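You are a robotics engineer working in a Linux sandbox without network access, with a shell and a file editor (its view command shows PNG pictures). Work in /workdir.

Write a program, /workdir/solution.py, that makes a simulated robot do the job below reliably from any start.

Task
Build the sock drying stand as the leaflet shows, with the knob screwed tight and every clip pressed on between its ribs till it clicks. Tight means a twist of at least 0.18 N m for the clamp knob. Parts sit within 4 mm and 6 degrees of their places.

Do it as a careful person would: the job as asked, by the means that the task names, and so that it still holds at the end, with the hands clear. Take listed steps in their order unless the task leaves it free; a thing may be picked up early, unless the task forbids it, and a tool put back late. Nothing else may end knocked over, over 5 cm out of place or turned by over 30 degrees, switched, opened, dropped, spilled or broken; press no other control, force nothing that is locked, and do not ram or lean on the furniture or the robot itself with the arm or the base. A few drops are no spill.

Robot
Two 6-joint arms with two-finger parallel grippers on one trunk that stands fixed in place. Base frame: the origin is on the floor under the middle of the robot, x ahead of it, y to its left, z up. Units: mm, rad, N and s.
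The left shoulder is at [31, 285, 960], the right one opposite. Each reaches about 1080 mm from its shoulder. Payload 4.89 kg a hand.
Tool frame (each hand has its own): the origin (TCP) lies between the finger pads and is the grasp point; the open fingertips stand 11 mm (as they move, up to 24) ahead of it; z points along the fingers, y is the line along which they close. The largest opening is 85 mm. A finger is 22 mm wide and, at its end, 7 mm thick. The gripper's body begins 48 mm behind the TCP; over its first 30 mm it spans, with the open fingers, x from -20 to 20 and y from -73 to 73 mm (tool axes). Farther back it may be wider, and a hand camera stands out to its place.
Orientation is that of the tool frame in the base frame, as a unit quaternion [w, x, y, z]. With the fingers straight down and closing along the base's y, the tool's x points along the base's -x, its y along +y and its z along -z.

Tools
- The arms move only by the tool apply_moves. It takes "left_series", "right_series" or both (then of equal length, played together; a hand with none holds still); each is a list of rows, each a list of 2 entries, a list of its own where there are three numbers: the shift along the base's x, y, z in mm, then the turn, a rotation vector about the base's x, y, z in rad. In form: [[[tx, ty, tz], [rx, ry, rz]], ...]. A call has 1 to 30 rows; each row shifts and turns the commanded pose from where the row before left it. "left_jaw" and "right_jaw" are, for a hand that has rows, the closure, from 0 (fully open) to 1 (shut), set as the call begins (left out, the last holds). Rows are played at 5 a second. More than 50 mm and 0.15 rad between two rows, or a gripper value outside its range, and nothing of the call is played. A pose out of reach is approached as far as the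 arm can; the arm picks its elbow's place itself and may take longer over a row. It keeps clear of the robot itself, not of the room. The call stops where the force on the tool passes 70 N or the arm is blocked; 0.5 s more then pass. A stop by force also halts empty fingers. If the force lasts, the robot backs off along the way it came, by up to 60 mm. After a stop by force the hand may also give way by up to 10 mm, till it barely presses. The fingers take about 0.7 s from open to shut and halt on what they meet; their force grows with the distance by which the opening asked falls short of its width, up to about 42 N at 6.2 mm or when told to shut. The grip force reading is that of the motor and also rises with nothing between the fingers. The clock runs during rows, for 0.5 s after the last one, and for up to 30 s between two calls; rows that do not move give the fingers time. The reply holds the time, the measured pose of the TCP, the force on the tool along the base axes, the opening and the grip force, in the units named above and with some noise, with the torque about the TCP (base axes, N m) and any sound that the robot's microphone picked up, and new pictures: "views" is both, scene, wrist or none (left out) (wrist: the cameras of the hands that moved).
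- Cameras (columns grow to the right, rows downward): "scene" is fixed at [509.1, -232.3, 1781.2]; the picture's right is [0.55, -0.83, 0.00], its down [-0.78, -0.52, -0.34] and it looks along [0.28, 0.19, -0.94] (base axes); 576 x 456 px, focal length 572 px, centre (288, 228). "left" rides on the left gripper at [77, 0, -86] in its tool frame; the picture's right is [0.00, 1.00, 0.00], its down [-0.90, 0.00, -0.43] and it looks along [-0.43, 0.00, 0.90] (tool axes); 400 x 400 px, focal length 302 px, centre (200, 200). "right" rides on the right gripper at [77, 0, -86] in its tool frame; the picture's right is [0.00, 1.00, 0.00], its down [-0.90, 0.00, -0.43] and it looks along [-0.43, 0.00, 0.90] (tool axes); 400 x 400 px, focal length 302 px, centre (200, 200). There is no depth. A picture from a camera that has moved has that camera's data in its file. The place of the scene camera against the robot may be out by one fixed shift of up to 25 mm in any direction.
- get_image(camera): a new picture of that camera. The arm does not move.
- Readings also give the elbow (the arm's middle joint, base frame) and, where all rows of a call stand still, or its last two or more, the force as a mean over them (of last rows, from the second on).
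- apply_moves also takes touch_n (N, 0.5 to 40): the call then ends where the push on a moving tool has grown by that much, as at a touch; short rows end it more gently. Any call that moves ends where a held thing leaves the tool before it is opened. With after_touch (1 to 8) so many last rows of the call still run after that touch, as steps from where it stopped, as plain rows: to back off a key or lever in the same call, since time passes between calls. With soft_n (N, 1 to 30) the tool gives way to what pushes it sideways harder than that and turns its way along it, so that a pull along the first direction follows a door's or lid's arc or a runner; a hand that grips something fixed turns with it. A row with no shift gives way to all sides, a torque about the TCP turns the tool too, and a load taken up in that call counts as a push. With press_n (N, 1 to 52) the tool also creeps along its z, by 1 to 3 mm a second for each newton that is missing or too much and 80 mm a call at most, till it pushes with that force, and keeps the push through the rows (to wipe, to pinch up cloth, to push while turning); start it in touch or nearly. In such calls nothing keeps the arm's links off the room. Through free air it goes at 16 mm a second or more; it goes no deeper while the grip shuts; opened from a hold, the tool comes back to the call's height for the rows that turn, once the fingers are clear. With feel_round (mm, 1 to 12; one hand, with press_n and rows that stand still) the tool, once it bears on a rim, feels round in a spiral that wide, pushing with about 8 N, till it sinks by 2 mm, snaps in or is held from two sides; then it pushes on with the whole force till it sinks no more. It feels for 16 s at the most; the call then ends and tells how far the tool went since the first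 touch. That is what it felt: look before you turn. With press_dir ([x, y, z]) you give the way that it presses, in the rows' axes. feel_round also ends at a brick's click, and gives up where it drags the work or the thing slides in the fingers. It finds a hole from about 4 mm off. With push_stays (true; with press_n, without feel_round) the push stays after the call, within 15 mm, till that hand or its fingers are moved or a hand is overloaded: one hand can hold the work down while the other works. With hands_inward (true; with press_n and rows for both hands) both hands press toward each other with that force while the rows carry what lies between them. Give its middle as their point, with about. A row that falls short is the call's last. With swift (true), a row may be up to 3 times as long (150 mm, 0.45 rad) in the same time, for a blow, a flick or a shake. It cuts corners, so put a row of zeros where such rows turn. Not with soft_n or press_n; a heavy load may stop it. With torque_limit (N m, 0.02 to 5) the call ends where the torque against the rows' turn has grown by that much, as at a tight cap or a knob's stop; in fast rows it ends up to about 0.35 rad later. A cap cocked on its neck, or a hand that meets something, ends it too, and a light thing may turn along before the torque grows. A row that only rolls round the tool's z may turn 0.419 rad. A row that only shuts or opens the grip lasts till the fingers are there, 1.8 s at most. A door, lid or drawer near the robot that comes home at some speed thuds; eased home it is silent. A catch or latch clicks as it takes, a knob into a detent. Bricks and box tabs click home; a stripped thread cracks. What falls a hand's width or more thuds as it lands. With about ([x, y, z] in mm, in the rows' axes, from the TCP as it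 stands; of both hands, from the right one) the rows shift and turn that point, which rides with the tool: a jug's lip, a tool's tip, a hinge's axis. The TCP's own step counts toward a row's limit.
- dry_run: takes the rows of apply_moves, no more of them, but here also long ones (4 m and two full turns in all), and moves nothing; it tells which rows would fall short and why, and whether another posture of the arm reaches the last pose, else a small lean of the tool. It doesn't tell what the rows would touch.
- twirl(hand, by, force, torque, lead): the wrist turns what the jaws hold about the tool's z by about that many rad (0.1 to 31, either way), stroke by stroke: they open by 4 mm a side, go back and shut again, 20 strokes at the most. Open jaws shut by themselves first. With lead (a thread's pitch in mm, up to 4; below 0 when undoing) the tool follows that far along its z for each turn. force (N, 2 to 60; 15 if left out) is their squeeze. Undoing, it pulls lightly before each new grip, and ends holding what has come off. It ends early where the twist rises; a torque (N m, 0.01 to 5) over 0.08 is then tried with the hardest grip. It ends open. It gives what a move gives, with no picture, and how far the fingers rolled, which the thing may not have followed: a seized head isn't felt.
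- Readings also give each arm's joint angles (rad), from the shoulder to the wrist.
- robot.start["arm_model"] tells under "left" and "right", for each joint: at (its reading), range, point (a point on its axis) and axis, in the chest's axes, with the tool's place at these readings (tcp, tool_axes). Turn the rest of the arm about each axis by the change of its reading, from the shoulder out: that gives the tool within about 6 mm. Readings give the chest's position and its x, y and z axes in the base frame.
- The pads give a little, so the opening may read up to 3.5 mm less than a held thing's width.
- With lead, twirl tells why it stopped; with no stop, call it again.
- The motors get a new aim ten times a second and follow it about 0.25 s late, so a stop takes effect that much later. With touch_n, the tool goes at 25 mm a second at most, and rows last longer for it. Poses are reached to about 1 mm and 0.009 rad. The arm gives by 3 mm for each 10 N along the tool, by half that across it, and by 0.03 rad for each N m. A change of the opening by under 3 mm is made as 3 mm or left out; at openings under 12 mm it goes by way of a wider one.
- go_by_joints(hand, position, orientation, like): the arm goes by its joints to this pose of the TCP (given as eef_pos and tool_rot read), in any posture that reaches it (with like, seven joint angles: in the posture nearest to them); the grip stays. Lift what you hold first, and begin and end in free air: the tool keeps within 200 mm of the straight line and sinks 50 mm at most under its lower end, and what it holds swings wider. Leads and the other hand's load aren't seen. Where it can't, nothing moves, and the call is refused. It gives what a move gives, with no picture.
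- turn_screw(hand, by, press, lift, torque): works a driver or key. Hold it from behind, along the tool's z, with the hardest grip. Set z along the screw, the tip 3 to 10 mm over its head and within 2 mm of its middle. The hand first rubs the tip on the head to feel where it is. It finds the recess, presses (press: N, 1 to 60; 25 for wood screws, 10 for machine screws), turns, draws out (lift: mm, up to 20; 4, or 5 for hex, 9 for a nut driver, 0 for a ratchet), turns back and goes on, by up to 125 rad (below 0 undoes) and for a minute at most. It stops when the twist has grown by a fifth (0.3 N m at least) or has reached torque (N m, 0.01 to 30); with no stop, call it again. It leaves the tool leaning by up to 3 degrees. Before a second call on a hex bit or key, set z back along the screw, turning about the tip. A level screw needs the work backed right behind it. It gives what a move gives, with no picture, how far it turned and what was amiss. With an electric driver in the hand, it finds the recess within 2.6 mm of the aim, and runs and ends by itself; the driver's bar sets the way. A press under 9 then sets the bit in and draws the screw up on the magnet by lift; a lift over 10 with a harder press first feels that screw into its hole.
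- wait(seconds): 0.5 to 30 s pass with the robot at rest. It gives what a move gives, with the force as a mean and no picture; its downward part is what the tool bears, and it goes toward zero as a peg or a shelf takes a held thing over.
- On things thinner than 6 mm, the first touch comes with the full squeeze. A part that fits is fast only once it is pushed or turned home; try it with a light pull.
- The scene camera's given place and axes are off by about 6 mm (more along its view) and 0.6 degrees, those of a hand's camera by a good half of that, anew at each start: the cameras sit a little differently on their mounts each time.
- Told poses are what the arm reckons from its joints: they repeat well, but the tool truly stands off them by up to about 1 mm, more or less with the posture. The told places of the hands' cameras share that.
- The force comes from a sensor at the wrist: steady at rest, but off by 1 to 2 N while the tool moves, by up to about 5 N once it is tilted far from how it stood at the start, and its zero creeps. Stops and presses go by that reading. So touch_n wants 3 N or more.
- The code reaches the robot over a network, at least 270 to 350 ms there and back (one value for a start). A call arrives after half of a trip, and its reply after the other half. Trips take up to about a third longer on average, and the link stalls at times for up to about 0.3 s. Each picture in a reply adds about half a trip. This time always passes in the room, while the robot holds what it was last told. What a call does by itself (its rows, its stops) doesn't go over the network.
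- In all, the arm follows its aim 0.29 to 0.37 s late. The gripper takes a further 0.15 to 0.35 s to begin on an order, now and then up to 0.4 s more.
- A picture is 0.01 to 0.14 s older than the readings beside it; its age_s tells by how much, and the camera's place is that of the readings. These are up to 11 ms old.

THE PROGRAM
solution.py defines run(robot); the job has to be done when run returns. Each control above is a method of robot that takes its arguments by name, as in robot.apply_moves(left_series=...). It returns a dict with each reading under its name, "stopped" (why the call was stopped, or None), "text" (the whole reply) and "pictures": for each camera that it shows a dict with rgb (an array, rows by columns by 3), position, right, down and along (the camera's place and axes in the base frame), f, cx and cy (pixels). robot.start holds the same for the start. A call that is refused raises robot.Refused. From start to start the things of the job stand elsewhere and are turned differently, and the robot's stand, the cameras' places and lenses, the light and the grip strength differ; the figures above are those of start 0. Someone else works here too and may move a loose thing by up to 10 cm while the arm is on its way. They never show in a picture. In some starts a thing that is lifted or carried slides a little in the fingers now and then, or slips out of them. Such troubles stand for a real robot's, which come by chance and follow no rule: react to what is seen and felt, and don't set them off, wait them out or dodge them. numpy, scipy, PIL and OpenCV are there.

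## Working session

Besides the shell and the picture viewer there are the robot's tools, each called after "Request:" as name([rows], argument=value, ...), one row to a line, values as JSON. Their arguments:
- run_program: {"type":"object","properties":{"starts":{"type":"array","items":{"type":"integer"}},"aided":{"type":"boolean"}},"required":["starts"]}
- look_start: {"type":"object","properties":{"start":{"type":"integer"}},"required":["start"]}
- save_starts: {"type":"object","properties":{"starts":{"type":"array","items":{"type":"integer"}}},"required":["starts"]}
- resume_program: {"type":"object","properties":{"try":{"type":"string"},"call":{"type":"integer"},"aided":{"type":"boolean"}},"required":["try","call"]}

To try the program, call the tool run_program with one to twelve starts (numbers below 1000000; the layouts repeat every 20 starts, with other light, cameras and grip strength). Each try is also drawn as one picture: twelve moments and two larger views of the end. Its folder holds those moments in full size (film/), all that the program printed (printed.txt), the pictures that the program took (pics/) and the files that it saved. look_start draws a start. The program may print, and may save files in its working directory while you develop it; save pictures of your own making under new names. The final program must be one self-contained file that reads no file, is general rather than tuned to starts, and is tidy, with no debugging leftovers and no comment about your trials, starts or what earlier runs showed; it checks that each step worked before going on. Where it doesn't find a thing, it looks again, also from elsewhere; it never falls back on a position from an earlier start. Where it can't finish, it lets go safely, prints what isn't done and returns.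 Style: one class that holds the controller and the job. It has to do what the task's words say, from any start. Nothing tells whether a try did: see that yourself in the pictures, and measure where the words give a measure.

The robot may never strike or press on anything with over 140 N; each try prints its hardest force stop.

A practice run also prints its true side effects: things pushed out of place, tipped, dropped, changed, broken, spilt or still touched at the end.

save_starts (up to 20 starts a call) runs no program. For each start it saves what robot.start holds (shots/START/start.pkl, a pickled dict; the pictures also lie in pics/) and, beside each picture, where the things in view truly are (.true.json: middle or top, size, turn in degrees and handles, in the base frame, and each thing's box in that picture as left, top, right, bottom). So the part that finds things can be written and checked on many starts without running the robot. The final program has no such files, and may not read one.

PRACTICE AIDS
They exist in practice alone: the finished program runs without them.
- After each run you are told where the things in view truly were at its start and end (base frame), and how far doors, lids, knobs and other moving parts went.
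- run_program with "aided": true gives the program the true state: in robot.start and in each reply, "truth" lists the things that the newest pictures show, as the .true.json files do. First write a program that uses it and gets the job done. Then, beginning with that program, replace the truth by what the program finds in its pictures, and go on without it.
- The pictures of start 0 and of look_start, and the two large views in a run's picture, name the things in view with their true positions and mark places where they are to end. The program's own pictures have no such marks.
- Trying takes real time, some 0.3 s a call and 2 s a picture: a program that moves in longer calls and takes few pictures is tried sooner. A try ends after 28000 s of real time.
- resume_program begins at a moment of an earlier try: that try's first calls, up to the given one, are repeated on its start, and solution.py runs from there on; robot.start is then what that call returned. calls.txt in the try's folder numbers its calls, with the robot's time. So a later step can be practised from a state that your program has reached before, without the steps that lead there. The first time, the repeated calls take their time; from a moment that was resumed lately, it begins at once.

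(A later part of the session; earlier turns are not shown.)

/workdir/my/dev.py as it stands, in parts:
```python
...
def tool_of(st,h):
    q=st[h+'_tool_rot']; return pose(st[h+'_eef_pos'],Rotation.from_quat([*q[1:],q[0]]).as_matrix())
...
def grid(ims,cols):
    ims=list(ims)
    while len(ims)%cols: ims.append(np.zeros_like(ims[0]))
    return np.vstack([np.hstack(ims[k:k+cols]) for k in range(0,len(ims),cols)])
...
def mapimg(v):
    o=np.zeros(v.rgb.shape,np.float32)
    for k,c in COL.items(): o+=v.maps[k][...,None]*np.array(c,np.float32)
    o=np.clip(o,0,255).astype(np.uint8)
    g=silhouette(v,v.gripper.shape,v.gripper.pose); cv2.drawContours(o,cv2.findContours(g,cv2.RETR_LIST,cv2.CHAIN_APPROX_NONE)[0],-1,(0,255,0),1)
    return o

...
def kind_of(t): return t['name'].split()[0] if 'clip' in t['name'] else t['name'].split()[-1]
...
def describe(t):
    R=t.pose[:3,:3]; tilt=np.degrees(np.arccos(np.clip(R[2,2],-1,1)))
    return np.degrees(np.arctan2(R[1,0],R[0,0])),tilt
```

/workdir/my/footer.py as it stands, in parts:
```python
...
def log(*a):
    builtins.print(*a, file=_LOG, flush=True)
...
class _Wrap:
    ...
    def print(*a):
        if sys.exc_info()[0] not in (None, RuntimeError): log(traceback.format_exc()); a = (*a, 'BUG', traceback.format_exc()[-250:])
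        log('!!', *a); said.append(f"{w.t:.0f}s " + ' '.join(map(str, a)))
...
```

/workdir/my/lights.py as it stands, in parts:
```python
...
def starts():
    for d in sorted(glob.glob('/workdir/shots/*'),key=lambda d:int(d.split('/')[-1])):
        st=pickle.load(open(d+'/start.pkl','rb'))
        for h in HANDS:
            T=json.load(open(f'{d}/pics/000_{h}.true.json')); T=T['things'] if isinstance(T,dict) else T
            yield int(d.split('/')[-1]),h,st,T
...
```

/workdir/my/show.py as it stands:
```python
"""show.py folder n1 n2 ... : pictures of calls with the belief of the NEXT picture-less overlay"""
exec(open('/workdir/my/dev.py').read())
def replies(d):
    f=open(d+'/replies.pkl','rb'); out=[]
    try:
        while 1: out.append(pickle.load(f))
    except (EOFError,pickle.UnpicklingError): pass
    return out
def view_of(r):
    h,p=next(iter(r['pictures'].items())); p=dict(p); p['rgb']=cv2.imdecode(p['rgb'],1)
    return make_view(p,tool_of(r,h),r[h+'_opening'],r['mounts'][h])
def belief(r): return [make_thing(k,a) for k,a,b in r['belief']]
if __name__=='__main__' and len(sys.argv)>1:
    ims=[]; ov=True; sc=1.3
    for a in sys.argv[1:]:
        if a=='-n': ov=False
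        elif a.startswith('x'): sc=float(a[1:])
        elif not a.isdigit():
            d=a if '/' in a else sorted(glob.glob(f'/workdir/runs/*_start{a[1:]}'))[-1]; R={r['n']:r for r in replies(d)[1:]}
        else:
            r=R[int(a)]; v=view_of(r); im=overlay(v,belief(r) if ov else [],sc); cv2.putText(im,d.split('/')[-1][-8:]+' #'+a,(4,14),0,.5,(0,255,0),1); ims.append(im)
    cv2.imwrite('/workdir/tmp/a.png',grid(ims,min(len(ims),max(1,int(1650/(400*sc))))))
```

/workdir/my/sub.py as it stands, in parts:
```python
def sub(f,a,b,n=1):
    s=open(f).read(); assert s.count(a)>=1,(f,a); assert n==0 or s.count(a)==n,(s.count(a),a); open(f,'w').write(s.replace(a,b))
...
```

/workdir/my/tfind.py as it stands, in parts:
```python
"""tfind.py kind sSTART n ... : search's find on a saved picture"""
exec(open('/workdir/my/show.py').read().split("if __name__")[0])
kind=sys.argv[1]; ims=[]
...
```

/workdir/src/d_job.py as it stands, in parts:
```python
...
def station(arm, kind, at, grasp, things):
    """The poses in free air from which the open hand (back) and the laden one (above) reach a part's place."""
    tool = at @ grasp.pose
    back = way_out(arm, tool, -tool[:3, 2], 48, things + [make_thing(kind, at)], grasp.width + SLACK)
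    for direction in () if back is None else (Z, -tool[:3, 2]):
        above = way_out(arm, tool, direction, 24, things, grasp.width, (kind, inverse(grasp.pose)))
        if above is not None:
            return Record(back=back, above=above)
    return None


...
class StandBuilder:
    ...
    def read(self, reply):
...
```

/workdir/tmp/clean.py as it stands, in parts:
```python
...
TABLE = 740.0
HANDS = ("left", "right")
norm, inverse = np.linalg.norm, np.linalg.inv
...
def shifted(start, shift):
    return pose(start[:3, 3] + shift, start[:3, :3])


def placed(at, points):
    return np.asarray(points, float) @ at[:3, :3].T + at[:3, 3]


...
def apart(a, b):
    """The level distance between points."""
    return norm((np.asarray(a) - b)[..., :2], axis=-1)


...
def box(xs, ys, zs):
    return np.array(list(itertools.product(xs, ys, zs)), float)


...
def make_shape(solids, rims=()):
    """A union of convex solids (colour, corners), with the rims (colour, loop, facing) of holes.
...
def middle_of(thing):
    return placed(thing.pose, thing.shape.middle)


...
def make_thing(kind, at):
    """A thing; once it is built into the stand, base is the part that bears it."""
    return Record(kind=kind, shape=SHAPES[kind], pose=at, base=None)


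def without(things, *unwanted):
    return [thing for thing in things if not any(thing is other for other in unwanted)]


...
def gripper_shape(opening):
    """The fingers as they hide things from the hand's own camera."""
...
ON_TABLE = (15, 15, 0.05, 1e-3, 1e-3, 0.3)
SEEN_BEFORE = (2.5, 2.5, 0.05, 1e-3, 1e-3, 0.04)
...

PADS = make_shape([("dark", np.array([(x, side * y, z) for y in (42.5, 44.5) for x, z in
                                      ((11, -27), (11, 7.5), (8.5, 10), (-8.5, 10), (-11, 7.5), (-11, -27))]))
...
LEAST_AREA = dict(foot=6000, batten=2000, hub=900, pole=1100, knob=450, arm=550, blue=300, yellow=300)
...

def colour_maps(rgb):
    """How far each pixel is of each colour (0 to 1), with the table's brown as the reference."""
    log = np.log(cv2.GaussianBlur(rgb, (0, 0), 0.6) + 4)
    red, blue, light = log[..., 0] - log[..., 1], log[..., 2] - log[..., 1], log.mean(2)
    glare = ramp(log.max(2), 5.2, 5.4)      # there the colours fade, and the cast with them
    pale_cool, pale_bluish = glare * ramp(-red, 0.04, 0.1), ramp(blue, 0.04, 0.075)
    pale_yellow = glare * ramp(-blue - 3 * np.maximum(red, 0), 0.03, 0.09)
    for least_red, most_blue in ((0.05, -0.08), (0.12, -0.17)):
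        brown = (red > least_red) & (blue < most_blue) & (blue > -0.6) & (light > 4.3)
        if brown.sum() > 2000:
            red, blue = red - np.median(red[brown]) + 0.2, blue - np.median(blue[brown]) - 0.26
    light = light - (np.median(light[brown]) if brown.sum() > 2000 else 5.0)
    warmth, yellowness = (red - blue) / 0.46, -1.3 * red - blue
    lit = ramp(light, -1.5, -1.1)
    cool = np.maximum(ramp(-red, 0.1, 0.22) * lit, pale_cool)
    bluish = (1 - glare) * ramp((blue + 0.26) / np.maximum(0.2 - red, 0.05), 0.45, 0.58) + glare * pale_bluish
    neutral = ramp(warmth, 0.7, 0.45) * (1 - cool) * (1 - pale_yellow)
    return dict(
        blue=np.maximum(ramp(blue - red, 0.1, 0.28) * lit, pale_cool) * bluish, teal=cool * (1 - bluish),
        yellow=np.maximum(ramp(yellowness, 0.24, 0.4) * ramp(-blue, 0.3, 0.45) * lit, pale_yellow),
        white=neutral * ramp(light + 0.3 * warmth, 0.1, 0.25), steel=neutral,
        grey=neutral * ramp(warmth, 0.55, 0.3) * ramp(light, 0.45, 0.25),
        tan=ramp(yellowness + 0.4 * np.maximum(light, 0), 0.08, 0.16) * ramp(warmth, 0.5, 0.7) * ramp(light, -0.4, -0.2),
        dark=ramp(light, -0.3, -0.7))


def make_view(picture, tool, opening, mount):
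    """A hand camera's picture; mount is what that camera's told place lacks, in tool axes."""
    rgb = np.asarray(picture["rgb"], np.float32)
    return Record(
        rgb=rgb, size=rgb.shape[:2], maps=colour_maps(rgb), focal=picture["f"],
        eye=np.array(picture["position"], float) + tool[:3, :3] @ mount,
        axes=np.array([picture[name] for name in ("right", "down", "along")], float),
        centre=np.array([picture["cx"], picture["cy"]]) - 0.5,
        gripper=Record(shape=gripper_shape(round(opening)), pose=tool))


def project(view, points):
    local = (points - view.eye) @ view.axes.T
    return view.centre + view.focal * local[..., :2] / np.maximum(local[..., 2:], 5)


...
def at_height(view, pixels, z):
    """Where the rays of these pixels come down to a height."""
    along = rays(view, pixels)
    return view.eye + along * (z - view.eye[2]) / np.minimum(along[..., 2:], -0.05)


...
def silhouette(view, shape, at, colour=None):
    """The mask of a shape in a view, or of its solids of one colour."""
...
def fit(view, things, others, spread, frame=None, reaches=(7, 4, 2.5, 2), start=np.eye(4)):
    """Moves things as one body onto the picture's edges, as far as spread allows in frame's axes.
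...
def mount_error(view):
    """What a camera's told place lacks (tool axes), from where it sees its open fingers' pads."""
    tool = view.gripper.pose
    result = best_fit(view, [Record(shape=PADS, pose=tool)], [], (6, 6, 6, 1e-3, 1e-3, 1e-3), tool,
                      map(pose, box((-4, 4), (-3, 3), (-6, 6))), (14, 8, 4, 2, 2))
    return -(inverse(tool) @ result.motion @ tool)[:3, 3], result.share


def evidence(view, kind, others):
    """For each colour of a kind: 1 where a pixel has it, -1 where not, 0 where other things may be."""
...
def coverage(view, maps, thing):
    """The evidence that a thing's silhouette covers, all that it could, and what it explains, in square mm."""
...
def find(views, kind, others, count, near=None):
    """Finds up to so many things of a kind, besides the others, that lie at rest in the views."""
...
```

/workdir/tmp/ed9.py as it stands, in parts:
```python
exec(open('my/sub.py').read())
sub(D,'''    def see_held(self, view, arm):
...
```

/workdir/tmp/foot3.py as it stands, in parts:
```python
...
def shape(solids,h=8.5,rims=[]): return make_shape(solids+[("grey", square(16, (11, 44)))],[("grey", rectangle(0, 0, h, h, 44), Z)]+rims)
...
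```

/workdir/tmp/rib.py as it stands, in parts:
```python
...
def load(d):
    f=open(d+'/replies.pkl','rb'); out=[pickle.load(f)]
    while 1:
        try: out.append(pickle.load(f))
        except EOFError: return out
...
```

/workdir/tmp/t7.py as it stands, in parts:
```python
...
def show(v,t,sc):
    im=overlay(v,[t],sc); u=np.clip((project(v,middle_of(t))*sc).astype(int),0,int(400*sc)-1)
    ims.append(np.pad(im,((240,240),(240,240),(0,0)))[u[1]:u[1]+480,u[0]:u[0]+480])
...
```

View /workdir/tmp/a.png

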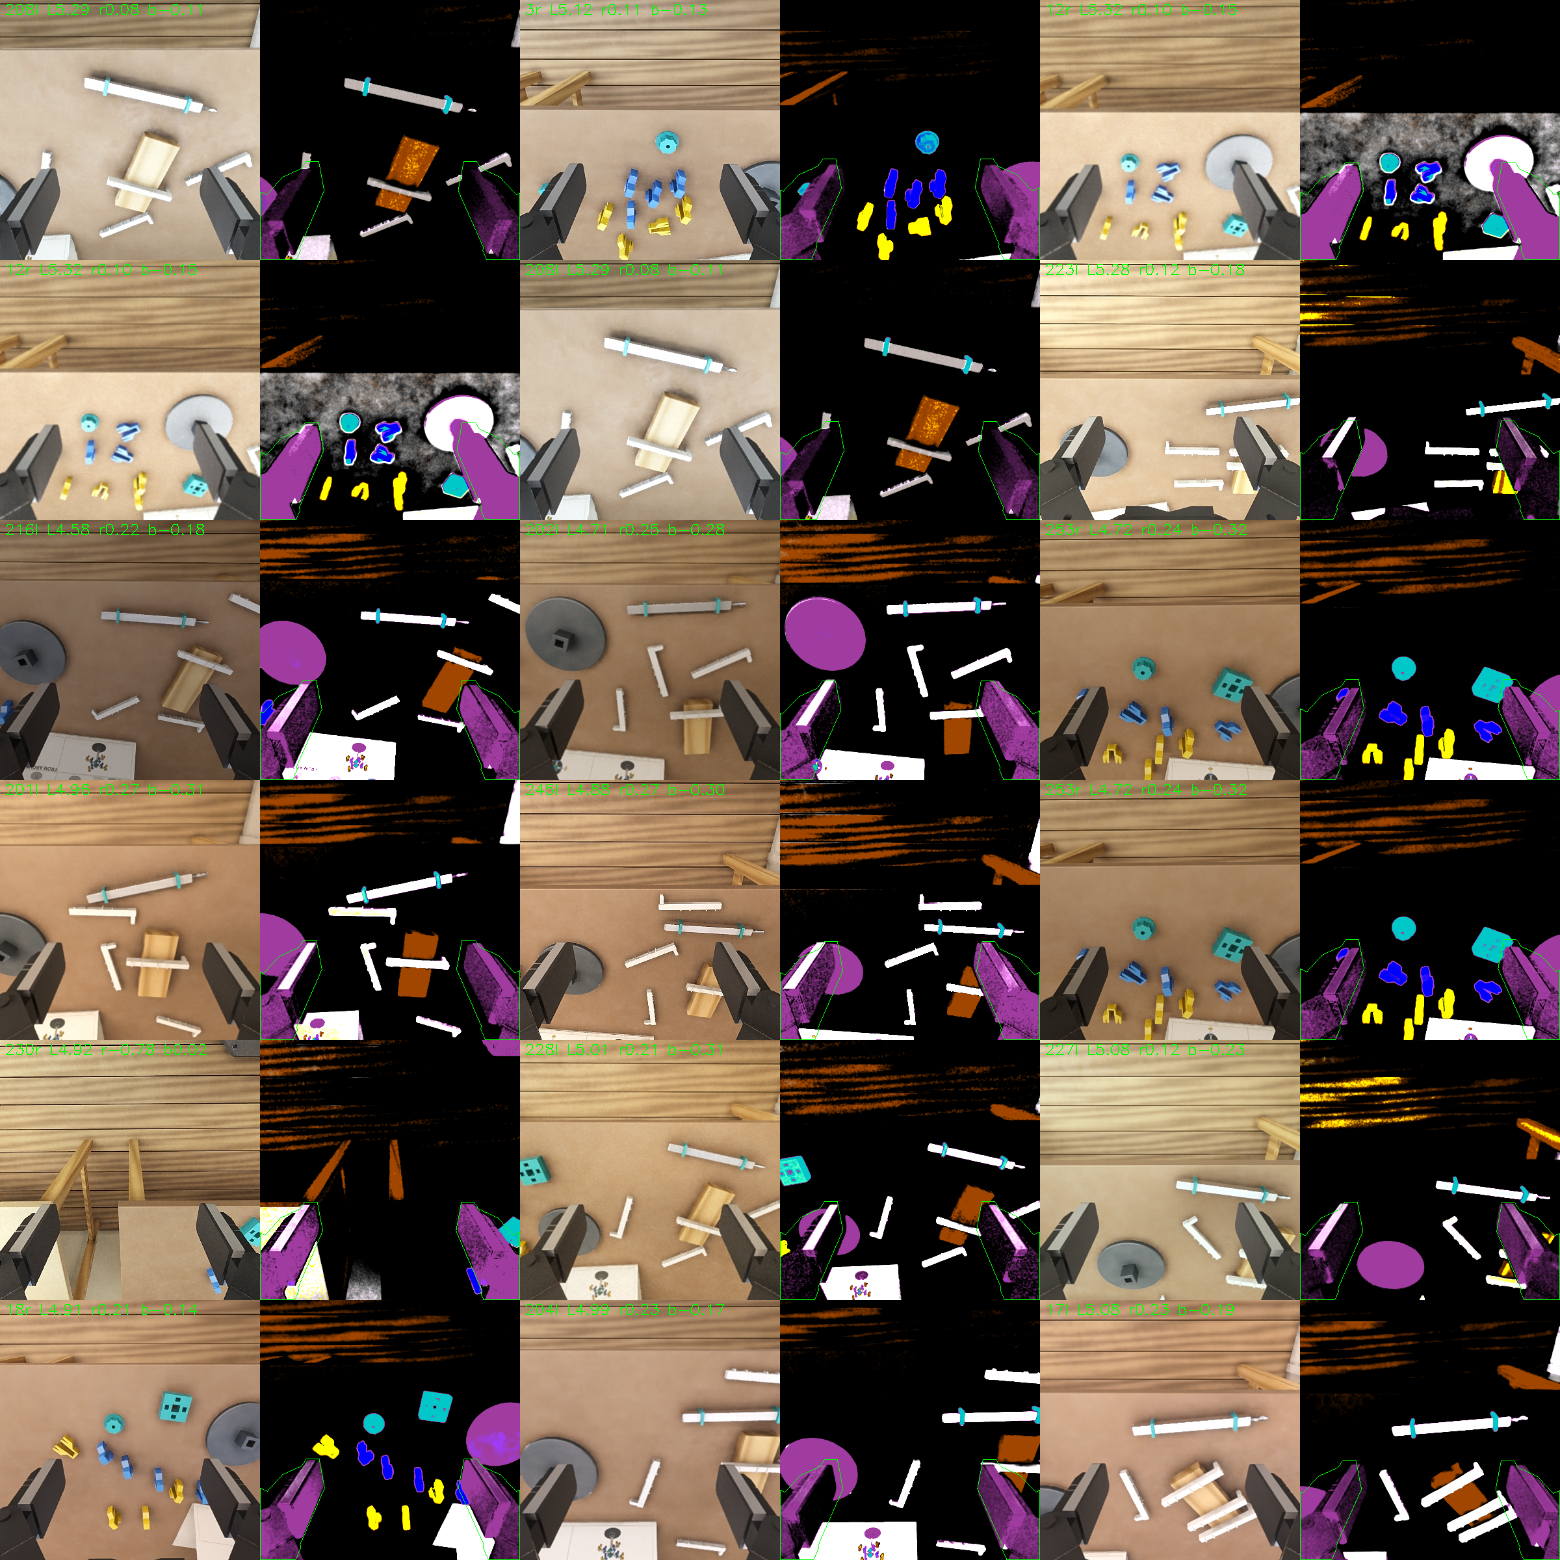

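```bash
cd /workdir && cat > tmp/dbg.py <<'E'
exec(open('/workdir/my/show.py').read().split("if __name__")[0])
for s in (112,109,102,114,117):
    R=[r for r in replies(f'runs/010_start{s}')[1:] if r['pictures']]
    for h in HANDS:
        out=[]
        for r in R:
            if h not in r['pictures']: continue
            v=view_of(r); log=np.log(cv2.GaussianBlur(v.rgb,(0,0),.6)+4); red,blue,light=log[...,0]-log[...,1],log[...,2]-log[...,1],log.mean(2)
            P=at_height(v,np.indices((400,400))[::-1].transpose(1,2,0),TABLE)
            on=(P[...,0]>660)&(P[...,0]<1020)&(P[...,1]>-450)&(P[...,1]<560)
            brown=on&(red>.03)&(blue<-.05)&(blue>-.6)&(light>4.2)
            out.append((brown.sum(),*[np.median(x[brown]) if brown.sum() else np.nan for x in (light,red,blue)]))
        A=np.array(out); print(s,h,len(A),'few',(A[:,0]<3000).sum(),'survey',A[:3,1:].mean(0).round(2),'pct',*[np.nanpercentile(A[A[:,0]>3000,k],[0,10,50,90,100]).round(2) for k in (1,2,3)])
E
python tmp/dbg.py 2>&1 | head -30
```

```text
112 left 49 few 2 survey [ 5.22  0.08 -0.11] pct [5.1  5.15 5.23 5.3  5.37] [0.05 0.07 0.07 0.08 0.08] [-0.12 -0.11 -0.1  -0.09 -0.08]
112 right 37 few 0 survey [ 5.32  0.09 -0.09] pct [4.93 5.15 5.29 5.36 5.41] [0.08 0.08 0.09 0.11 0.13] [-0.13 -0.12 -0.09 -0.09 -0.09]
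109 left 51 few 0 survey [ 5.13  0.11 -0.18] pct [4.79 4.91 5.02 5.11 5.19] [0.11 0.11 0.12 0.13 0.14] [-0.2  -0.19 -0.18 -0.17 -0.17]
109 right 62 few 0 survey [ 5.15  0.14 -0.18] pct [4.74 5.02 5.12 5.2  5.24] [0.13 0.14 0.14 0.16 0.18] [-0.21 -0.2  -0.19 -0.17 -0.16]
102 left 20 few 0 survey [ 4.92  0.15 -0.24] pct [4.86 4.9  4.97 5.02 5.11] [0.11 0.14 0.15 0.17 0.17] [-0.25 -0.25 -0.23 -0.21 -0.18]
102 right 61 few 0 survey [ 4.98  0.16 -0.22] pct [4.85 4.89 4.98 5.1  5.16] [0.11 0.15 0.17 0.18 0.19] [-0.26 -0.24 -0.22 -0.2  -0.16]
114 left 21 few 0 survey [ 5.16  0.21 -0.23] pct [4.92 5.   5.09 5.17 5.31] [0.17 0.18 0.21 0.22 0.24] [-0.26 -0.24 -0.23 -0.19 -0.18]
114 right 71 few 1 survey [ 4.95  0.18 -0.23] pct [4.71 4.85 4.92 5.   5.1 ] [0.17 0.17 0.19 0.2  0.22] [-0.28 -0.24 -0.23 -0.21 -0.21]
117 left 45 few 0 survey [ 5.03  0.22 -0.26] pct [4.89 4.94 5.03 5.1  5.16] [0.17 0.19 0.21 0.23 0.24] [-0.28 -0.27 -0.26 -0.24 -0.21]
117 right 49 few 0 survey [ 5.02  0.17 -0.22] pct [4.76 4.82 4.96 5.04 5.07] [0.17 0.17 0.18 0.22 0.22] [-0.26 -0.25 -0.23 -0.21 -0.21]
```

```bash
cd /workdir && python - <<'E'
import pickle,json
L=pickle.load(open('my/layouts.pkl','rb')); print(type(L), list(L)[:20]); k=list(L)[0]; print(L[k][:2] if isinstance(L[k],list) else L[k])
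print(open('shots/3/pics/000_right.true.json').read()[:700])
E
sed -n 1,200p my/mock.py | head -c 9000; cat my/all.sh
```

```text
<class 'dict'> [0, 1, 2, 3, 4, 5, 6, 7, 9, 12, 14, 17]
[('leaflet', array([[ 9.90268069e-01,  1.39173101e-01,  0.00000000e+00,
         1.07013454e+03],
       [-1.39173101e-01,  9.90268069e-01,  0.00000000e+00,
        -9.18276028e+01],
       [ 0.00000000e+00,  0.00000000e+00,  1.00000000e+00,
         7.40000000e+02],
       [ 0.00000000e+00,  0.00000000e+00,  0.00000000e+00,
         1.00000000e+00]])), ('foot', array([[ 7.70812201e-01, -6.37062429e-01,  1.11241116e-04,
         8.88919700e+02],
       [ 6.37062435e-01,  7.70812203e-01, -4.01667477e-05,
        -5.69985062e+01],
       [-6.01572835e-05,  1.01828555e-04,  9.99999993e-01,
         7.39998573e+02],
       [ 0.00000000e+00,  0.00000000e+00,  0.00000000e+00,
         1.00000000e+00]]))]
{"time_s": 0.0, "things": [{"name": "stand foot", "centre": [851.0, 27.0, 762.0], "size": [170.0, 170.0, 44.0], "yaw": 155.0, "tilt": 0, "foot_top_z": [740.0, 784.0], "box": [342, 247, 400, 327]}, {"name": "square pole", "centre": [704.0, 412.0, 753.0], "size": [26.0, 26.0, 231.0], "yaw": 98.0, "tilt": 90, "foot_top_z": [740.0, 766.0]}, {"name": "arm hub", "centre": [852.0, -454.0, 752.0], "size": [58.0, 58.0, 24.0], "yaw": -72.0, "tilt": 0, "foot_top_z": [740.0, 764.0], "box": [28, 281, 45, 299]}, {"name": "stand arm", "centre": [827.0, 431.0, 762.0], "size": [136.0, 12.0, 37.0], "yaw": -92.0, "tilt": 0, "foot_top_z": [744.0, 781.0]}, {"name": "stand arm", "centre": [872.0, 430.0, 762.0], "
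"""Offline kinematic stand-in for the simulator: python3 my/mock.py layout[:seed] ... (env P=trouble rate)"""
import os, sys
exec(open('/workdir/my/dev.py').read())
exec(open('/workdir/my/footer.py').read())
RGB = dict(grey=(100, 104, 108), tan=(205, 178, 130), teal=(85, 195, 195), white=(240, 240, 240), blue=(95, 150, 230),
           yellow=(225, 195, 60), dark=(35, 35, 37), mirror=(130, 115, 100), steel=(160, 160, 165))
FACES = {}
def faces_of(shape):
    if id(shape) not in FACES:
        out = []
        for pts, col in zip(np.split(shape.corners, shape.splits), shape.colours):
            eq = ConvexHull(pts).equations; eq = eq[np.unique(eq.round(3) + 0.0, axis=0, return_index=True)[1]]
            for e in eq: out.append((pts[np.abs(pts @ e[:3] + e[3]) < 1e-2], e, col, 1))
        E = shape.edges; idx = np.nonzero(E.rim)[0]; loop = []
        for i in idx:
            loop.append(E.a[i])
            if np.allclose(E.b[i], loop[0]):
                e = E.first[i].copy(); e[3] -= .05; out.append((np.array(loop) + .05 * e[:3], e, E.colour[i], .3)); loop = []
        FACES[id(shape)] = out, shape
    return FACES[id(shape)][0]
def render(eye, axes, things):
    N = 800; v = Record(eye=eye, axes=axes, focal=603.2, centre=np.array([399.5, 399.5]))
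    img = np.empty((N, N, 3), np.uint8); img[:] = (159, 136, 116); zb = np.zeros((N, N), np.float32)
    for t in things:
        e0 = placed(inverse(t.pose), eye)
        for pts, e, col, k in faces_of(t.shape):
            d = e[:3] @ e0 + e[3]
            if d <= 0: continue
            w = placed(t.pose, pts)
            if ((w - eye) @ axes[2]).max() < 6: continue
            px = np.clip(project(v, w), -4000, 4000); lo = np.maximum(px.min(0).astype(int) - 1, 0); hi = np.minimum(px.max(0).astype(int) + 2, N)
            if (hi <= lo).any(): continue
            m = np.zeros((hi[1] - lo[1], hi[0] - lo[0]), np.uint8)
            hull = cv2.convexHull(((px - lo) * 16).round().astype(np.int32)); cv2.fillConvexPoly(m, hull, 1, shift=4)
            n = t.pose[:3, :3] @ e[:3]; nc = axes @ n
            iz = -(nc[0] * (np.arange(lo[0], hi[0], dtype=np.float32) - 399.5)[None] / 603.2 + nc[1] * (np.arange(lo[1], hi[1], dtype=np.float32) - 399.5)[:, None] / 603.2 + nc[2]) / d
            roi = np.s_[lo[1]:hi[1], lo[0]:hi[0]]; m = (m > 0) & (iz > zb[roi]); zb[roi][m] = iz[m]
            if col == 'white' and t.shape is SHAPES['pole'] and n[2] < .8: col = 'mirror'
            img[roi][m] = np.array(RGB[col]) * k * (.78 + .2 * n[2] + .08 * n[0] + .04 * n[1])
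    img = cv2.resize(img, (400, 400), interpolation=cv2.INTER_AREA)
    return np.clip(cv2.GaussianBlur(img, (0, 0), .6) + NOISE, 0, 255).astype(np.uint8)
NOISE = np.random.default_rng(0).normal(0, 2, (400, 400, 3))
NAMES = dict(foot='stand foot', pole='square pole', hub='arm hub', arm='stand arm', knob='clamp knob', blue='blue sock clip', yellow='yellow sock clip')
class Mock:
    class Refused(Exception): pass
    def __init__(s, layout, seed, p):
        s.rng = np.random.default_rng(seed + 1000 * layout); s.p = p
        st = pickle.load(open(f'/workdir/shots/{layout}/start.pkl', 'rb')); s.start = st
        s.things = [make_thing(k, at.copy()) for k, at in LAY[layout]]
        s.arms = [make_arm(st, h) for h in HANDS]; s.t = 0; s.events = []; s.screw = s.probes = s.presses = 0; s.snap = s.rng.uniform(8, 26)
        for a in s.arms:
            a.tool = tool_of(st, a.name); a.opening = 85.; a.mount = s.rng.normal(0, 2, 3); a.joints = solve(a, a.tool)
            a.limits = np.delete(st['arm_model'][a.name]['range'], 2, 0)
    def ev(s, m): s.events.append(f'{s.t:.0f}s {m}'); log('    ** mock:', m)
    def group(s, b): return [b] + [p for t in s.things if t.base is b for p in s.group(t)]
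    def scatter(s, part, centre, radius, rests=None):
        for k in range(300):
            at = part.pose
            if rests:
                ways = RESTS[part.kind]; w = np.array([1 if x.usual else .15 for x in ways]); at = pose(rotation=s.rng.uniform(0, 7) * Z) @ ways[s.rng.choice(len(ways), p=w / w.sum())].poses[0]
            else:
                at = shifted(at, (0, 0, TABLE - placed(at, part.shape.corners)[:, 2].min())) if part.kind != 'arm' or at[2, 2] < .995 else pose(rotation=heading_of(at) * Z) @ RESTS['arm'][2].poses[0]
            a = s.rng.uniform(0, 7); r = radius * s.rng.uniform(.5, 1) + k / 3
            at = shifted(at, (centre + r * np.array([np.cos(a), np.sin(a), 0]) - placed(at, part.shape.middle)) * (1, 1, 0))
            pts = placed(at, part_points(part.kind))
            if pts[:, 0].min() > 620 and min(apart(pts.mean(0), x.base) for x in s.arms) < 1040 and min(distance_to(t, pts).min() for t in without(s.things, part)) > 4: part.pose = at; return
    def seat_for(s, part, at, tol):
        if part.kind not in SEATS: return None
        W = SEATS[part.kind]
        for b in s.things:
            if b.kind == W.base and (b.base or b.kind == 'foot'):
                for pl in W.poses:
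                    g = b.pose @ pl; rel = inverse(g) @ at
                    if part.kind == 'hub' and rel[2, 2] < -.9: continue
                    ang = norm(turn_between(np.eye(4), rel)[:2]) if part.kind == 'knob' else norm(turn_between(np.eye(4), rel))
                    if apart(rel[:3, 3], 0) < tol and ang < .08 and -12 < rel[2, 3] < W.entry + 10: return b, g, rel
    def floor(s, kind, rel):
        off = rel[:3, 3] + s.err; W = SEATS[kind]
        if kind in CLIPS: return W.rim if abs(off[1]) > 2.3 else 3 if abs(off[0]) < 1.25 else 5
        if kind == 'hub' and abs(off[:2]).max() > 4.5: return W.entry
        return 0 if abs(off[:2]).max() < dict(pole=.6, hub=.6, knob=.7, arm=1.7)[kind] else W.rim
    def hits(s, a, tool, joints):
        o = without(s.arms, a)[0]; sp = body(a, joints, a.opening); nh = len(hand_spheres(85))
        for t in s.things:
            if t is not a.part and clearance(sp, [t], None, 0)[0] < -1.5: return f'hand-{t.kind}'
        if clearance(sp * (1, 1, 1, .9), [])[0] < -.5: return 'hand-table'
        if clearance(sp, [], body(o, o.joints, o.opening)[0])[0] < -2: return 'hand-hand'
        if a.part and a.part is not o.part:
            at = tool @ a.rel; pts = placed(at, part_points(a.part.kind)); S = s.seat_for(a.part, at, 9)
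            if pts[:, 2].min() < TABLE - 1: return 'part-table'
            if S: return 'seated' if S[2][2, 3] < s.floor(a.part.kind, S[2]) - .3 else None
            for t in s.things:
                if t is not a.part and distance_to(t, pts).min() < -1: return f'{a.part.kind}-{t.kind}'
    def jaw(s, a, want):
        s.t += .7 * abs(want - a.opening) / 85 + .3
        if want > a.opening:
            part, a.part, a.opening = a.part, None, want
            if part and not any(x.part is part for x in s.arms) and not part.base:
                S = s.seat_for(part, part.pose, 9)
                if S and s.floor(part.kind, S[2]) < 6 and (part.kind not in ('blue', 'yellow') or a.clicked): part.base, part.pose = S[0], S[1]
                elif min(placed(part.pose, part.shape.corners)[:, 2]) > TABLE + 4: s.ev('DROP ' + part.kind); s.scatter(part, middle_of(part), 40, True)
            return
        if a.part: return
        for op in np.arange(a.opening, want, -.5):
            tip = fingertip(op); pad = box((-10, -5, 0, 5, 10), (op / 2,), tip - np.array([1, 4, 9, 15, 25, 35]))
            for t in s.things:
                if norm(middle_of(t) - a.tool[:3, 3]) > t.shape.radius + 60: continue
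                d = [distance_to(t, placed(a.tool, pad * (1, k, 1))).min() for k in (1, -1)]
                if d[0] + d[1] < .2 and max(d) < 6:
                    if t.kind == 'arm' and not t.base:
                        y = a.tool[:3, 1]; ax = max([k * t.pose[:3, i] for i in range(3) for k in (1, -1)], key=lambda v: v @ y); c = placed(a.tool, (tip - 5) * Z)
                        if ax @ y < .995: t.pose = pose(c, np.cross(ax, y)) @ pose(-c) @ t.pose; break
                    if not t.base and t.kind != 'foot' and not any(x.part is t for x in s.arms): t.pose = shifted(t.pose, a.tool[:3, 1] * (d[0] - d[1]) / 2)
                    a.part, a.rel, a.opening = t, inverse(a.tool) @ t.pose, op - .5 if t.kind != 'knob' or op > 44 else 34
                    s.err = s.rng.normal(0, .8, 3) * (1, 1, 0); a.clicked = False
                    a.slip = s.t + s.rng.uniform(1.5, 8) if s.rng.random() < s.p and not t.base and t.kind != 'foot' else 1e9
                    return
        a.opening = want
    def apply_moves(s, views='none', touch_n=None, press_n=None, feel_round=None, press_dir=None, torque_limit=None, **k):
        a = s.arms['right_series' in k]; rows = np.array(k[a.name + '_series'], float); stopped = None; text = ''; s.t += .85
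        if not 1 <= len(rows) <= 30 or norm(rows[:, 0], axis=1).max() > 50: raise s.Refused('rows')
        if a.name + '_jaw' in k: s.jaw(a, 85 * (1 - k[a.name + '_jaw']))
        if not a.part and len(rows) > 4 and not touch_n and s.rng.random() < s.p / 2:
    #!/bin/bash
# all.sh layouts... : two mock processes
export OPENBLAS_NUM_THREADS=1; cd /workdir
printf '%s\n' "$@" | xargs -P2 -n1 python3 my/mock.py 2>&1 | grep -v 'setbacks;\|^ *$' | cut -c1-${W:-420}
```

```bash
cd /workdir && cat > my/colour.py <<'E'
"""colour.py [build]: recall of the colour maps and edge share of known things in all saved start pictures"""
exec(open('/workdir/my/lights.py').read().split("if __name__")[0])
import collections, multiprocessing
def mid(t): return middle_of(t) if t.kind!='arm' else placed(t.pose,(62,0,-1.5))
S=list(starts())
def view(n,h,st,mount=0*X): return make_view(st['pictures'][h],tool_of(st,h),85,mount)
def visible(v,m):
    px=project(v,np.array(m)); return abs(px[0]-200)<165 and 25<px[1]<370 and (px[1]<215 or abs(px[0]-200)<95)
def build(lay):
    LAY=pickle.load(open('my/layouts.pkl','rb')); lib={}; out=[]; SS=[s for s in S if s[0]%20==lay]
    known=[make_thing(k,a) for k,a in LAY.get(lay,[])]
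    extra=[t for t in known if t.kind in('batten','leaflet')]
    V=[]
    for n,h,st,T in SS:
        e,sh=mount_error(view(n,h,st)); V.append((e*(sh>.6),view(n,h,st,e*(sh>.6))))
    if not extra:
        for (n,h,st,T),(e,v) in zip(SS,V):
            if h=='left' and not extra: extra=find([v],'batten',[],1)
    for (n,h,st,T),(e,v) in zip(SS,V):
        for t in T:
            key=tuple(t['centre']); k=kind_of(t); m=np.array(t['centre'])
            if key in lib: continue
            c=[x for x in known if x.kind==k and norm(mid(x)-m)<8]
            if not c and visible(v,m): c=find([v],k,extra+[x for x in lib.values()],1,m)
            for x in c:
                if norm(mid(x)-m)<9 and abs(describe(x)[1]-t['tilt'])<6: lib[key]=make_thing(k,shifted(x.pose,(m-mid(x))*(1,1,0)))
    for (n,h,st,T),(e,v) in zip(SS,V):
        th=[x for x in lib.values() if visible(v,middle_of(x))]
        if not th: continue
        r=fit(v,th,[v.gripper]+without(list(lib.values()),*th),(8,8,2,.01,.01,.01),reaches=(10,7,4,2.5))
        out.append(dict(n=n,h=h,mount=e,things=[(x.kind,r.motion@x.pose) for x in list(lib.values())+extra],missing=[t['centre'] for t in T if tuple(t['centre']) not in lib]))
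    return out
def work(c):
    st=next(s[2] for s in S if s[0]==c['n']); v=view(c['n'],c['h'],st,c['mount']); th=[make_thing(k,a) for k,a in c['things']]; out=[]; name=f"{c['n']}{c['h'][0]}"
    for t in th:
        if t.kind=='leaflet' or not visible(v,middle_of(t)) or any(apart(m,middle_of(t))<70 for m in c['missing']): continue
        oth=without(th,t); r=fit(v,[t],[v.gripper]+oth,SEEN_BEFORE if t.kind!='batten' else ON_TABLE); x=make_thing(t.kind,r.motion@t.pose)
        a=coverage(v,evidence(v,t.kind,oth),x)
        if r.count>25: out.append((t.kind,r.share,a[0]/max(a[1],1),name,a[0]/LEAST_AREA[t.kind]))
    P=at_height(v,np.indices((400,400))[::-1].transpose(1,2,0),TABLE); on=(P[...,0]>660)&(P[...,0]<990)&(P[...,1]>-420)&(P[...,1]<560)
    m=silhouette(v,v.gripper.shape,v.gripper.pose)
    for t in th: m|=silhouette(v,t.shape,t.pose)
    for q in c['missing']: on&=apart(P,q)>110
    if not any(t.kind=='batten' for t in th): on&=P[...,1]<150
    on&=cv2.dilate(m,np.ones((13,13),np.uint8))==0
    if on.sum()>2000: out.append(('table',1-max(v.maps[k][on].mean() for k in ('white','yellow','blue','teal','grey')),1-v.maps['tan'][on].mean(),name,1))
    return out
if __name__=='__main__':
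  with multiprocessing.Pool(2) as p:
    if 'build' in sys.argv: pickle.dump(sum(p.map(build,range(20),1),[]),open('tmp/colour.pkl','wb'))
    C=pickle.load(open('tmp/colour.pkl','rb')); O=sum(p.map(work,C,8),[])
  G=collections.defaultdict(list)
  for o in O: G[o[0]].append(o)
  for k in sorted(G):
    s,c,ar=(np.array([o[j] for o in G[k]]) for j in (1,2,4))
    print(f'{k:7s} n{len(s):4d} share',np.percentile(s,[1,5,50]).round(2),*[f'{o[3]}:{o[1]:.2f}' for o in sorted(G[k],key=lambda o:o[1])[:4]],'| cover',np.percentile(c,[1,5,50]).round(2),*[f'{o[3]}:{o[2]:.2f}' for o in sorted(G[k],key=lambda o:o[2])[:4]],'| area',np.percentile(ar,[1,5,50]).round(1))
E
export OPENBLAS_NUM_THREADS=1; time python my/colour.py build 2>&1 | tail -12
```

```text
arm     n 270 share [0.62 0.8  0.97] 246l:0.49 236l:0.56 216l:0.60 274l:0.63 | cover [0.55 0.76 0.94] 208l:-0.09 208l:0.35 246l:0.49 214l:0.58 | area [2.2 3.1 4.3]
batten  n  63 share [0.46 0.51 0.73] 259l:0.43 279l:0.48 264l:0.49 17l:0.51 | cover [0.43 0.68 0.83] 12l:0.19 261l:0.57 222l:0.62 233l:0.68 | area [1.2 2.2 3.8]
blue    n 328 share [0.77 0.82 0.92] 12r:0.71 208r:0.71 243r:0.74 8r:0.77 | cover [0.83 0.95 0.98] 243r:0.55 208r:0.78 12r:0.79 12r:0.82 | area [2.7 3.2 4.7]
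foot    n  13 share [0.83 0.86 0.93] 279l:0.83 247l:0.89 278l:0.90 226l:0.92 | cover [0.95 0.96 0.97] 227l:0.95 278l:0.97 210r:0.97 226l:0.97 | area [2.9 3.  3.4]
hub     n  54 share [0.93 0.95 1.  ] 265r:0.93 221r:0.93 259r:0.95 214r:0.95 | cover [0.95 0.95 0.99] 234r:0.95 270r:0.95 254r:0.95 10r:0.95 | area [3.  3.8 4.3]
knob    n  18 share [0.87 0.89 0.95] 270r:0.87 274r:0.89 258r:0.89 246r:0.90 | cover [0.98 0.98 0.99] 246r:0.98 258r:0.98 254r:0.99 270r:0.99 | area [3.2 3.6 3.9]
pole    n  82 share [0.92 0.93 0.97] 229l:0.92 203l:0.92 249l:0.92 268l:0.93 | cover [0.92 0.93 0.95] 208l:0.91 229l:0.92 221l:0.92 238l:0.93 | area [2.2 2.7 3.2]
table   n 197 share [0.94 1.   1.  ] 12r:0.73 12l:0.90 203r:0.94 10r:0.98 | cover [0.96 0.99 1.  ] 10l:0.75 203l:0.90 203r:0.96 243r:0.97 | area [1. 1. 1.]
yellow  n 266 share [0.75 0.8  0.9 ] 17r:0.69 216r:0.71 256r:0.75 234r:0.75 | cover [0.77 0.88 0.99] 223r:0.74 266r:0.76 223r:0.77 275r:0.78 | area [3.5 4.  5.7]
real	0m48.954s
user	1m29.729s
sys	0m0.716s
```

```bash
cd /workdir && export OPENBLAS_NUM_THREADS=1; python my/cases.py 010; time python my/score.py 010 | cut -c1-200; time python my/score.py 010 find | cut -c1-300
```

```text
993
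arm built     n 367 share p2 0.19 p10 0.77 med 0.96 fail 0.046 107#95:0.03 102#111:0.03 106#100:0.04 105#104:0.05 118#91:0.05 119#198:0.15
arm held      n  89 share p2 0.44 p10 0.74 med 0.86 fail 0.056 107#84:0.35 109#109:0.41 107#79:0.45 107#80:0.51 114#96:0.55 102#100:0.64
arm lying     n  76 share p2 0.49 p10 0.70 med 0.95 fail 0.039 109#101:0.39 109#103:0.44 106#17:0.54 102#56:0.60 105#18:0.64 103#40:0.65
blue built    n 141 share p2 0.09 p10 0.81 med 0.94 fail 0.050 107#211:0.08 119#225:0.08 114#287:0.08 105#246:0.09 102#219:0.09 106#193:0.10
blue held     n  13 share p2 0.88 p10 0.89 med 0.95 fail 0.000 114#165:0.88 102#199:0.89 117#232:0.90 114#175:0.92 106#183:0.92 106#160:0.95
blue lying    n 127 share p2 0.66 p10 0.89 med 0.96 fail 0.024 102#13:0.14 110#36:0.15 109#34:0.54 117#16:0.77 109#30:0.78 105#192:0.82
foot lying    n  70 share p2 0.74 p10 0.90 med 0.98 fail 0.014 109#44:0.59 109#38:0.71 109#8:0.79 119#26:0.84 117#58:0.86 106#26:0.89
hub built     n 208 share p2 0.22 p10 0.82 med 0.94 fail 0.043 117#309:0.02 103#233:0.04 117#332:0.11 118#164:0.15 114#161:0.21 110#380:0.24
hub held      n   3 share p2 0.96 p10 0.96 med 0.97 fail 0.000 105#38:0.96 114#45:0.97 110#109:1.00
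hub lying     n  26 share p2 0.82 p10 0.98 med 0.99 fail 0.000 117#26:0.67 109#15:0.97 112#51:0.97 109#56:0.98 118#15:0.98 106#34:0.98
knob built    n  90 share p2 0.24 p10 0.66 med 0.84 fail 0.089 103#233:0.17 117#332:0.23 110#380:0.25 119#182:0.35 119#193:0.43 117#309:0.48
knob held     n  11 share p2 0.85 p10 0.88 med 0.96 fail 0.000 102#116:0.84 114#116:0.88 117#141:0.91 107#100:0.95 109#146:0.95 105#109:0.96
knob lying    n  23 share p2 0.68 p10 0.90 med 0.96 fail 0.043 109#34:0.56 109#30:0.84 102#108:0.90 114#108:0.90 117#16:0.92 102#37:0.93
pole built    n  25 share p2 0.73 p10 0.83 med 0.89 fail 0.000 117#77:0.71 106#26:0.75 114#185:0.83 119#26:0.83 110#109:0.86 118#38:0.86
pole lying    n  26 share p2 0.64 p10 0.70 med 0.94 fail 0.000 107#29:0.63 103#28:0.65 102#35:0.65 114#35:0.75 109#55:0.76 118#34:0.86
yellow built  n  32 share p2 0.85 p10 0.91 med 0.95 fail 0.000 110#361:0.78 110#295:0.90 110#386:0.90 118#236:0.91 105#262:0.91 117#279:0.92
yellow held   n   8 share p2 0.84 p10 0.90 med 0.97 fail 0.000 102#279:0.83 119#214:0.93 107#186:0.96 106#199:0.97 118#216:0.97 114#249:0.98
yellow lying  n 129 share p2 0.75 p10 0.89 med 0.94 fail 0.016 117#48:0.28 117#34:0.49 110#272:0.65 110#240:0.83 106#190:0.84 119#195:0.85
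arm Counter({'ok': 16, 'none': 6, 'wrong': 2}) ['109#104w', '110#168w', '112#100n', '112#102n', '112#104n', '112#120n', '112#122n', '112#140n']
blue Counter({'ok': 40, 'none': 2}) ['112#5n', '112#147n']
foot Counter({'ok': 23, 'none': 3}) ['114#180n', '114#182n', '114#185n']
hub Counter({'ok': 8}) []
knob Counter({'ok': 13}) []
pole Counter({'ok': 7, 'none': 1}) ['112#3n']
yellow Counter({'ok': 15}) []
real	0m26.804s
user	0m45.072s
sys	0m6.457s

real	0m29.682s
user	0m52.014s
sys	0m5.414s
```

```bash
cd /workdir && export OPENBLAS_NUM_THREADS=1; cat > tmp/ed.py <<'E'
exec(open('my/sub.py').read())
sub(B,'''def colour_maps(rgb):
    """How far each pixel is of each colour (0 to 1), with the table's brown as the reference."""
''','''def colour_maps(rgb, on_table):
    """How far each pixel is of each colour (0 to 1), with the table's brown as the reference."""
''')
sub(B,'''    for least_red, most_blue in ((0.05, -0.08), (0.12, -0.17)):
        brown = (red > least_red) & (blue < most_blue) & (blue > -0.6) & (light > 4.3)
        if brown.sum() > 2000:
            red, blue = red - np.median(red[brown]) + 0.2, blue - np.median(blue[brown]) - 0.26
    light = light - (np.median(light[brown]) if brown.sum() > 2000 else 5.0)
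''','''    table = np.array([0.2, -0.26, 5.0])
    brown = (red > 0.03) & (blue < -0.05) & (blue > -0.6) & (light > 4.2)
    brown &= on_table | ((brown & on_table).sum() < 2000)
    for _ in range(2):
        if brown.sum() > 2000:
            table = np.array([np.median(values[brown]) for values in (red, blue, light)])
        brown &= (red > table[0] - 0.08) & (blue < table[1] + 0.09)
    gain = 0.46 / np.clip(table[0] - table[1] + 0.12, 0.28, 0.46)    # in a strong light all colours are paler
    red, blue, light = gain * (red - table[0]) + 0.2, gain * (blue - table[1]) - 0.26, light - table[2]
''')
sub(B,'''    return Record(
        rgb=rgb, size=rgb.shape[:2], maps=colour_maps(rgb), focal=picture["f"],
''','''    view = Record(
        rgb=rgb, size=rgb.shape[:2], focal=picture["f"],
''')
sub(B,'''        gripper=Record(shape=gripper_shape(round(opening)), pose=tool))
''','''        gripper=Record(shape=gripper_shape(round(opening)), pose=tool))
    view.maps = colour_maps(rgb, silhouette(view, TABLE_MIDDLE, np.eye(4)) > 0)
    return view
''')
sub(B,'''PADS = make_shape(''','''TABLE_MIDDLE = make_shape([("brown", box((x, x + 80), (y, y + 140), (TABLE - 1, TABLE)))
                           for x in range(660, 1050, 80) for y in range(-420, 550, 140)])
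PADS = make_shape(''')
E
cat my/sub.py; python tmp/ed.py; python my/colour.py | tail -9; python my/score.py 010 | cut -c1-70;  python my/score.py 010 find | cut -c1-300
```

```text
def sub(f,a,b,n=1):
    s=open(f).read(); assert s.count(a)>=1,(f,a); assert n==0 or s.count(a)==n,(s.count(a),a); open(f,'w').write(s.replace(a,b))
A,B,C,D=['/workdir/src/'+x for x in('a_geom.py','b_vision.py','c_plan.py','d_job.py')]
F,M='/workdir/my/footer.py','/workdir/my/mock.py'
arm     n 270 share [0.55 0.77 0.96] 203l:0.35 246l:0.40 236l:0.54 208l:0.56 | cover [0.49 0.63 0.92] 246l:0.25 203l:0.40 208l:0.49 233l:0.49 | area [2.1 2.9 4.2]
batten  n  63 share [0.5  0.62 0.79] 17l:0.48 279l:0.51 259l:0.52 236l:0.61 | cover [0.71 0.75 0.85] 233l:0.67 205l:0.73 277l:0.74 222l:0.75 | area [2.1 2.4 4. ]
blue    n 328 share [0.75 0.82 0.92] 12r:0.67 208r:0.68 243r:0.73 12r:0.75 | cover [0.8  0.94 0.98] 243r:0.55 12r:0.76 208r:0.77 12r:0.79 | area [2.7 3.2 4.6]
foot    n  13 share [0.78 0.81 0.93] 239l:0.77 247l:0.83 279l:0.87 278l:0.89 | cover [0.94 0.94 0.97] 247l:0.93 227l:0.94 239l:0.95 226l:0.97 | area [2.9 2.9 3.4]
hub     n  54 share [0.93 0.95 1.  ] 265r:0.93 221r:0.93 259r:0.95 214r:0.96 | cover [0.95 0.96 0.99] 10r:0.95 254r:0.95 270r:0.95 264r:0.97 | area [3.  3.8 4.4]
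knob    n  18 share [0.87 0.88 0.95] 270r:0.87 274r:0.89 246r:0.90 258r:0.91 | cover [0.99 0.99 0.99] 254r:0.99 246r:0.99 258r:0.99 270r:0.99 | area [3.2 3.6 3.9]
pole    n  82 share [0.92 0.95 0.97] 249l:0.92 229l:0.92 268l:0.94 238l:0.94 | cover [0.92 0.93 0.95] 229l:0.92 246l:0.93 221l:0.93 239l:0.93 | area [2.5 2.7 3.3]
table   n 197 share [1. 1. 1.] 237l:1.00 259r:1.00 243r:1.00 219r:1.00 | cover [0.92 0.98 1.  ] 243r:0.91 218l:0.92 218r:0.92 268l:0.96 | area [1. 1. 1.]
yellow  n 266 share [0.75 0.79 0.9 ] 216r:0.70 12r:0.73 256r:0.74 17r:0.75 | cover [0.81 0.91 0.99] 223r:0.77 266r:0.78 223r:0.78 275r:0.82 | area [3.5 4.  5.8]
arm built     n 367 share p2 0.19 p10 0.77 med 0.96 fail 0.046 107#95:
arm held      n  89 share p2 0.48 p10 0.74 med 0.86 fail 0.056 107#84:
arm lying     n  76 share p2 0.52 p10 0.70 med 0.94 fail 0.039 109#101
blue built    n 141 share p2 0.09 p10 0.81 med 0.94 fail 0.050 114#287
blue held     n  13 share p2 0.88 p10 0.89 med 0.95 fail 0.000 114#165
blue lying    n 127 share p2 0.66 p10 0.88 med 0.96 fail 0.024 102#13:
foot lying    n  71 share p2 0.74 p10 0.89 med 0.98 fail 0.000 109#44:
hub built     n 208 share p2 0.20 p10 0.83 med 0.94 fail 0.043 117#309
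hub held      n   3 share p2 0.96 p10 0.96 med 0.97 fail 0.000 105#38:
hub lying     n  26 share p2 0.82 p10 0.98 med 0.99 fail 0.000 117#26:
knob built    n  90 share p2 0.22 p10 0.66 med 0.84 fail 0.089 110#380
knob held     n  11 share p2 0.86 p10 0.89 med 0.95 fail 0.000 102#116
knob lying    n  23 share p2 0.68 p10 0.90 med 0.96 fail 0.043 109#34:
pole built    n  25 share p2 0.73 p10 0.84 med 0.89 fail 0.000 117#77:
pole lying    n  26 share p2 0.64 p10 0.71 med 0.94 fail 0.000 107#29:
yellow built  n  32 share p2 0.85 p10 0.91 med 0.95 fail 0.000 110#361
yellow held   n   8 share p2 0.86 p10 0.90 med 0.97 fail 0.000 102#279
yellow lying  n 129 share p2 0.75 p10 0.90 med 0.94 fail 0.016 117#48:
arm Counter({'ok': 21, 'wrong': 2, 'none': 1}) ['109#104w', '110#168w', '112#120n']
blue Counter({'ok': 40, 'none': 2}) ['112#5n', '112#147n']
foot Counter({'ok': 23, 'none': 3}) ['114#180n', '114#182n', '114#185n']
hub Counter({'ok': 8}) []
knob Counter({'ok': 12, 'wrong': 1}) ['112#5w']
pole Counter({'ok': 8}) []
yellow Counter({'ok': 15}) []
```

```bash
cd /workdir && cat > my/cshow.py <<'E'
"""cshow.py 246l 112#5 ...: picture and colour maps"""
exec(open('/workdir/my/show.py').read().split("if __name__")[0])
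ims=[]
for a in sys.argv[1:]:
    if '#' in a:
        s,n=a.split('#'); v=view_of({r['n']:r for r in replies(sorted(glob.glob(f'/workdir/runs/*_start{s}'))[-1])[1:]}[int(n)])
    else:
        h=HANDS[a[-1]=='r']; st=pickle.load(open(f'/workdir/shots/{a[:-1]}/start.pkl','rb')); v=make_view(st['pictures'][h],tool_of(st,h),85,0*X)
    im=np.hstack([v.rgb[...,::-1].astype(np.uint8),mapimg(v)]); cv2.putText(im,a,(4,14),0,.5,(0,255,0),1); ims.append(im)
cv2.imwrite('/workdir/tmp/a.png',grid(ims,2))
E
python my/cshow.py 246l 203l 233l 236l 112#120 112#5
```

```text
(no output)
```

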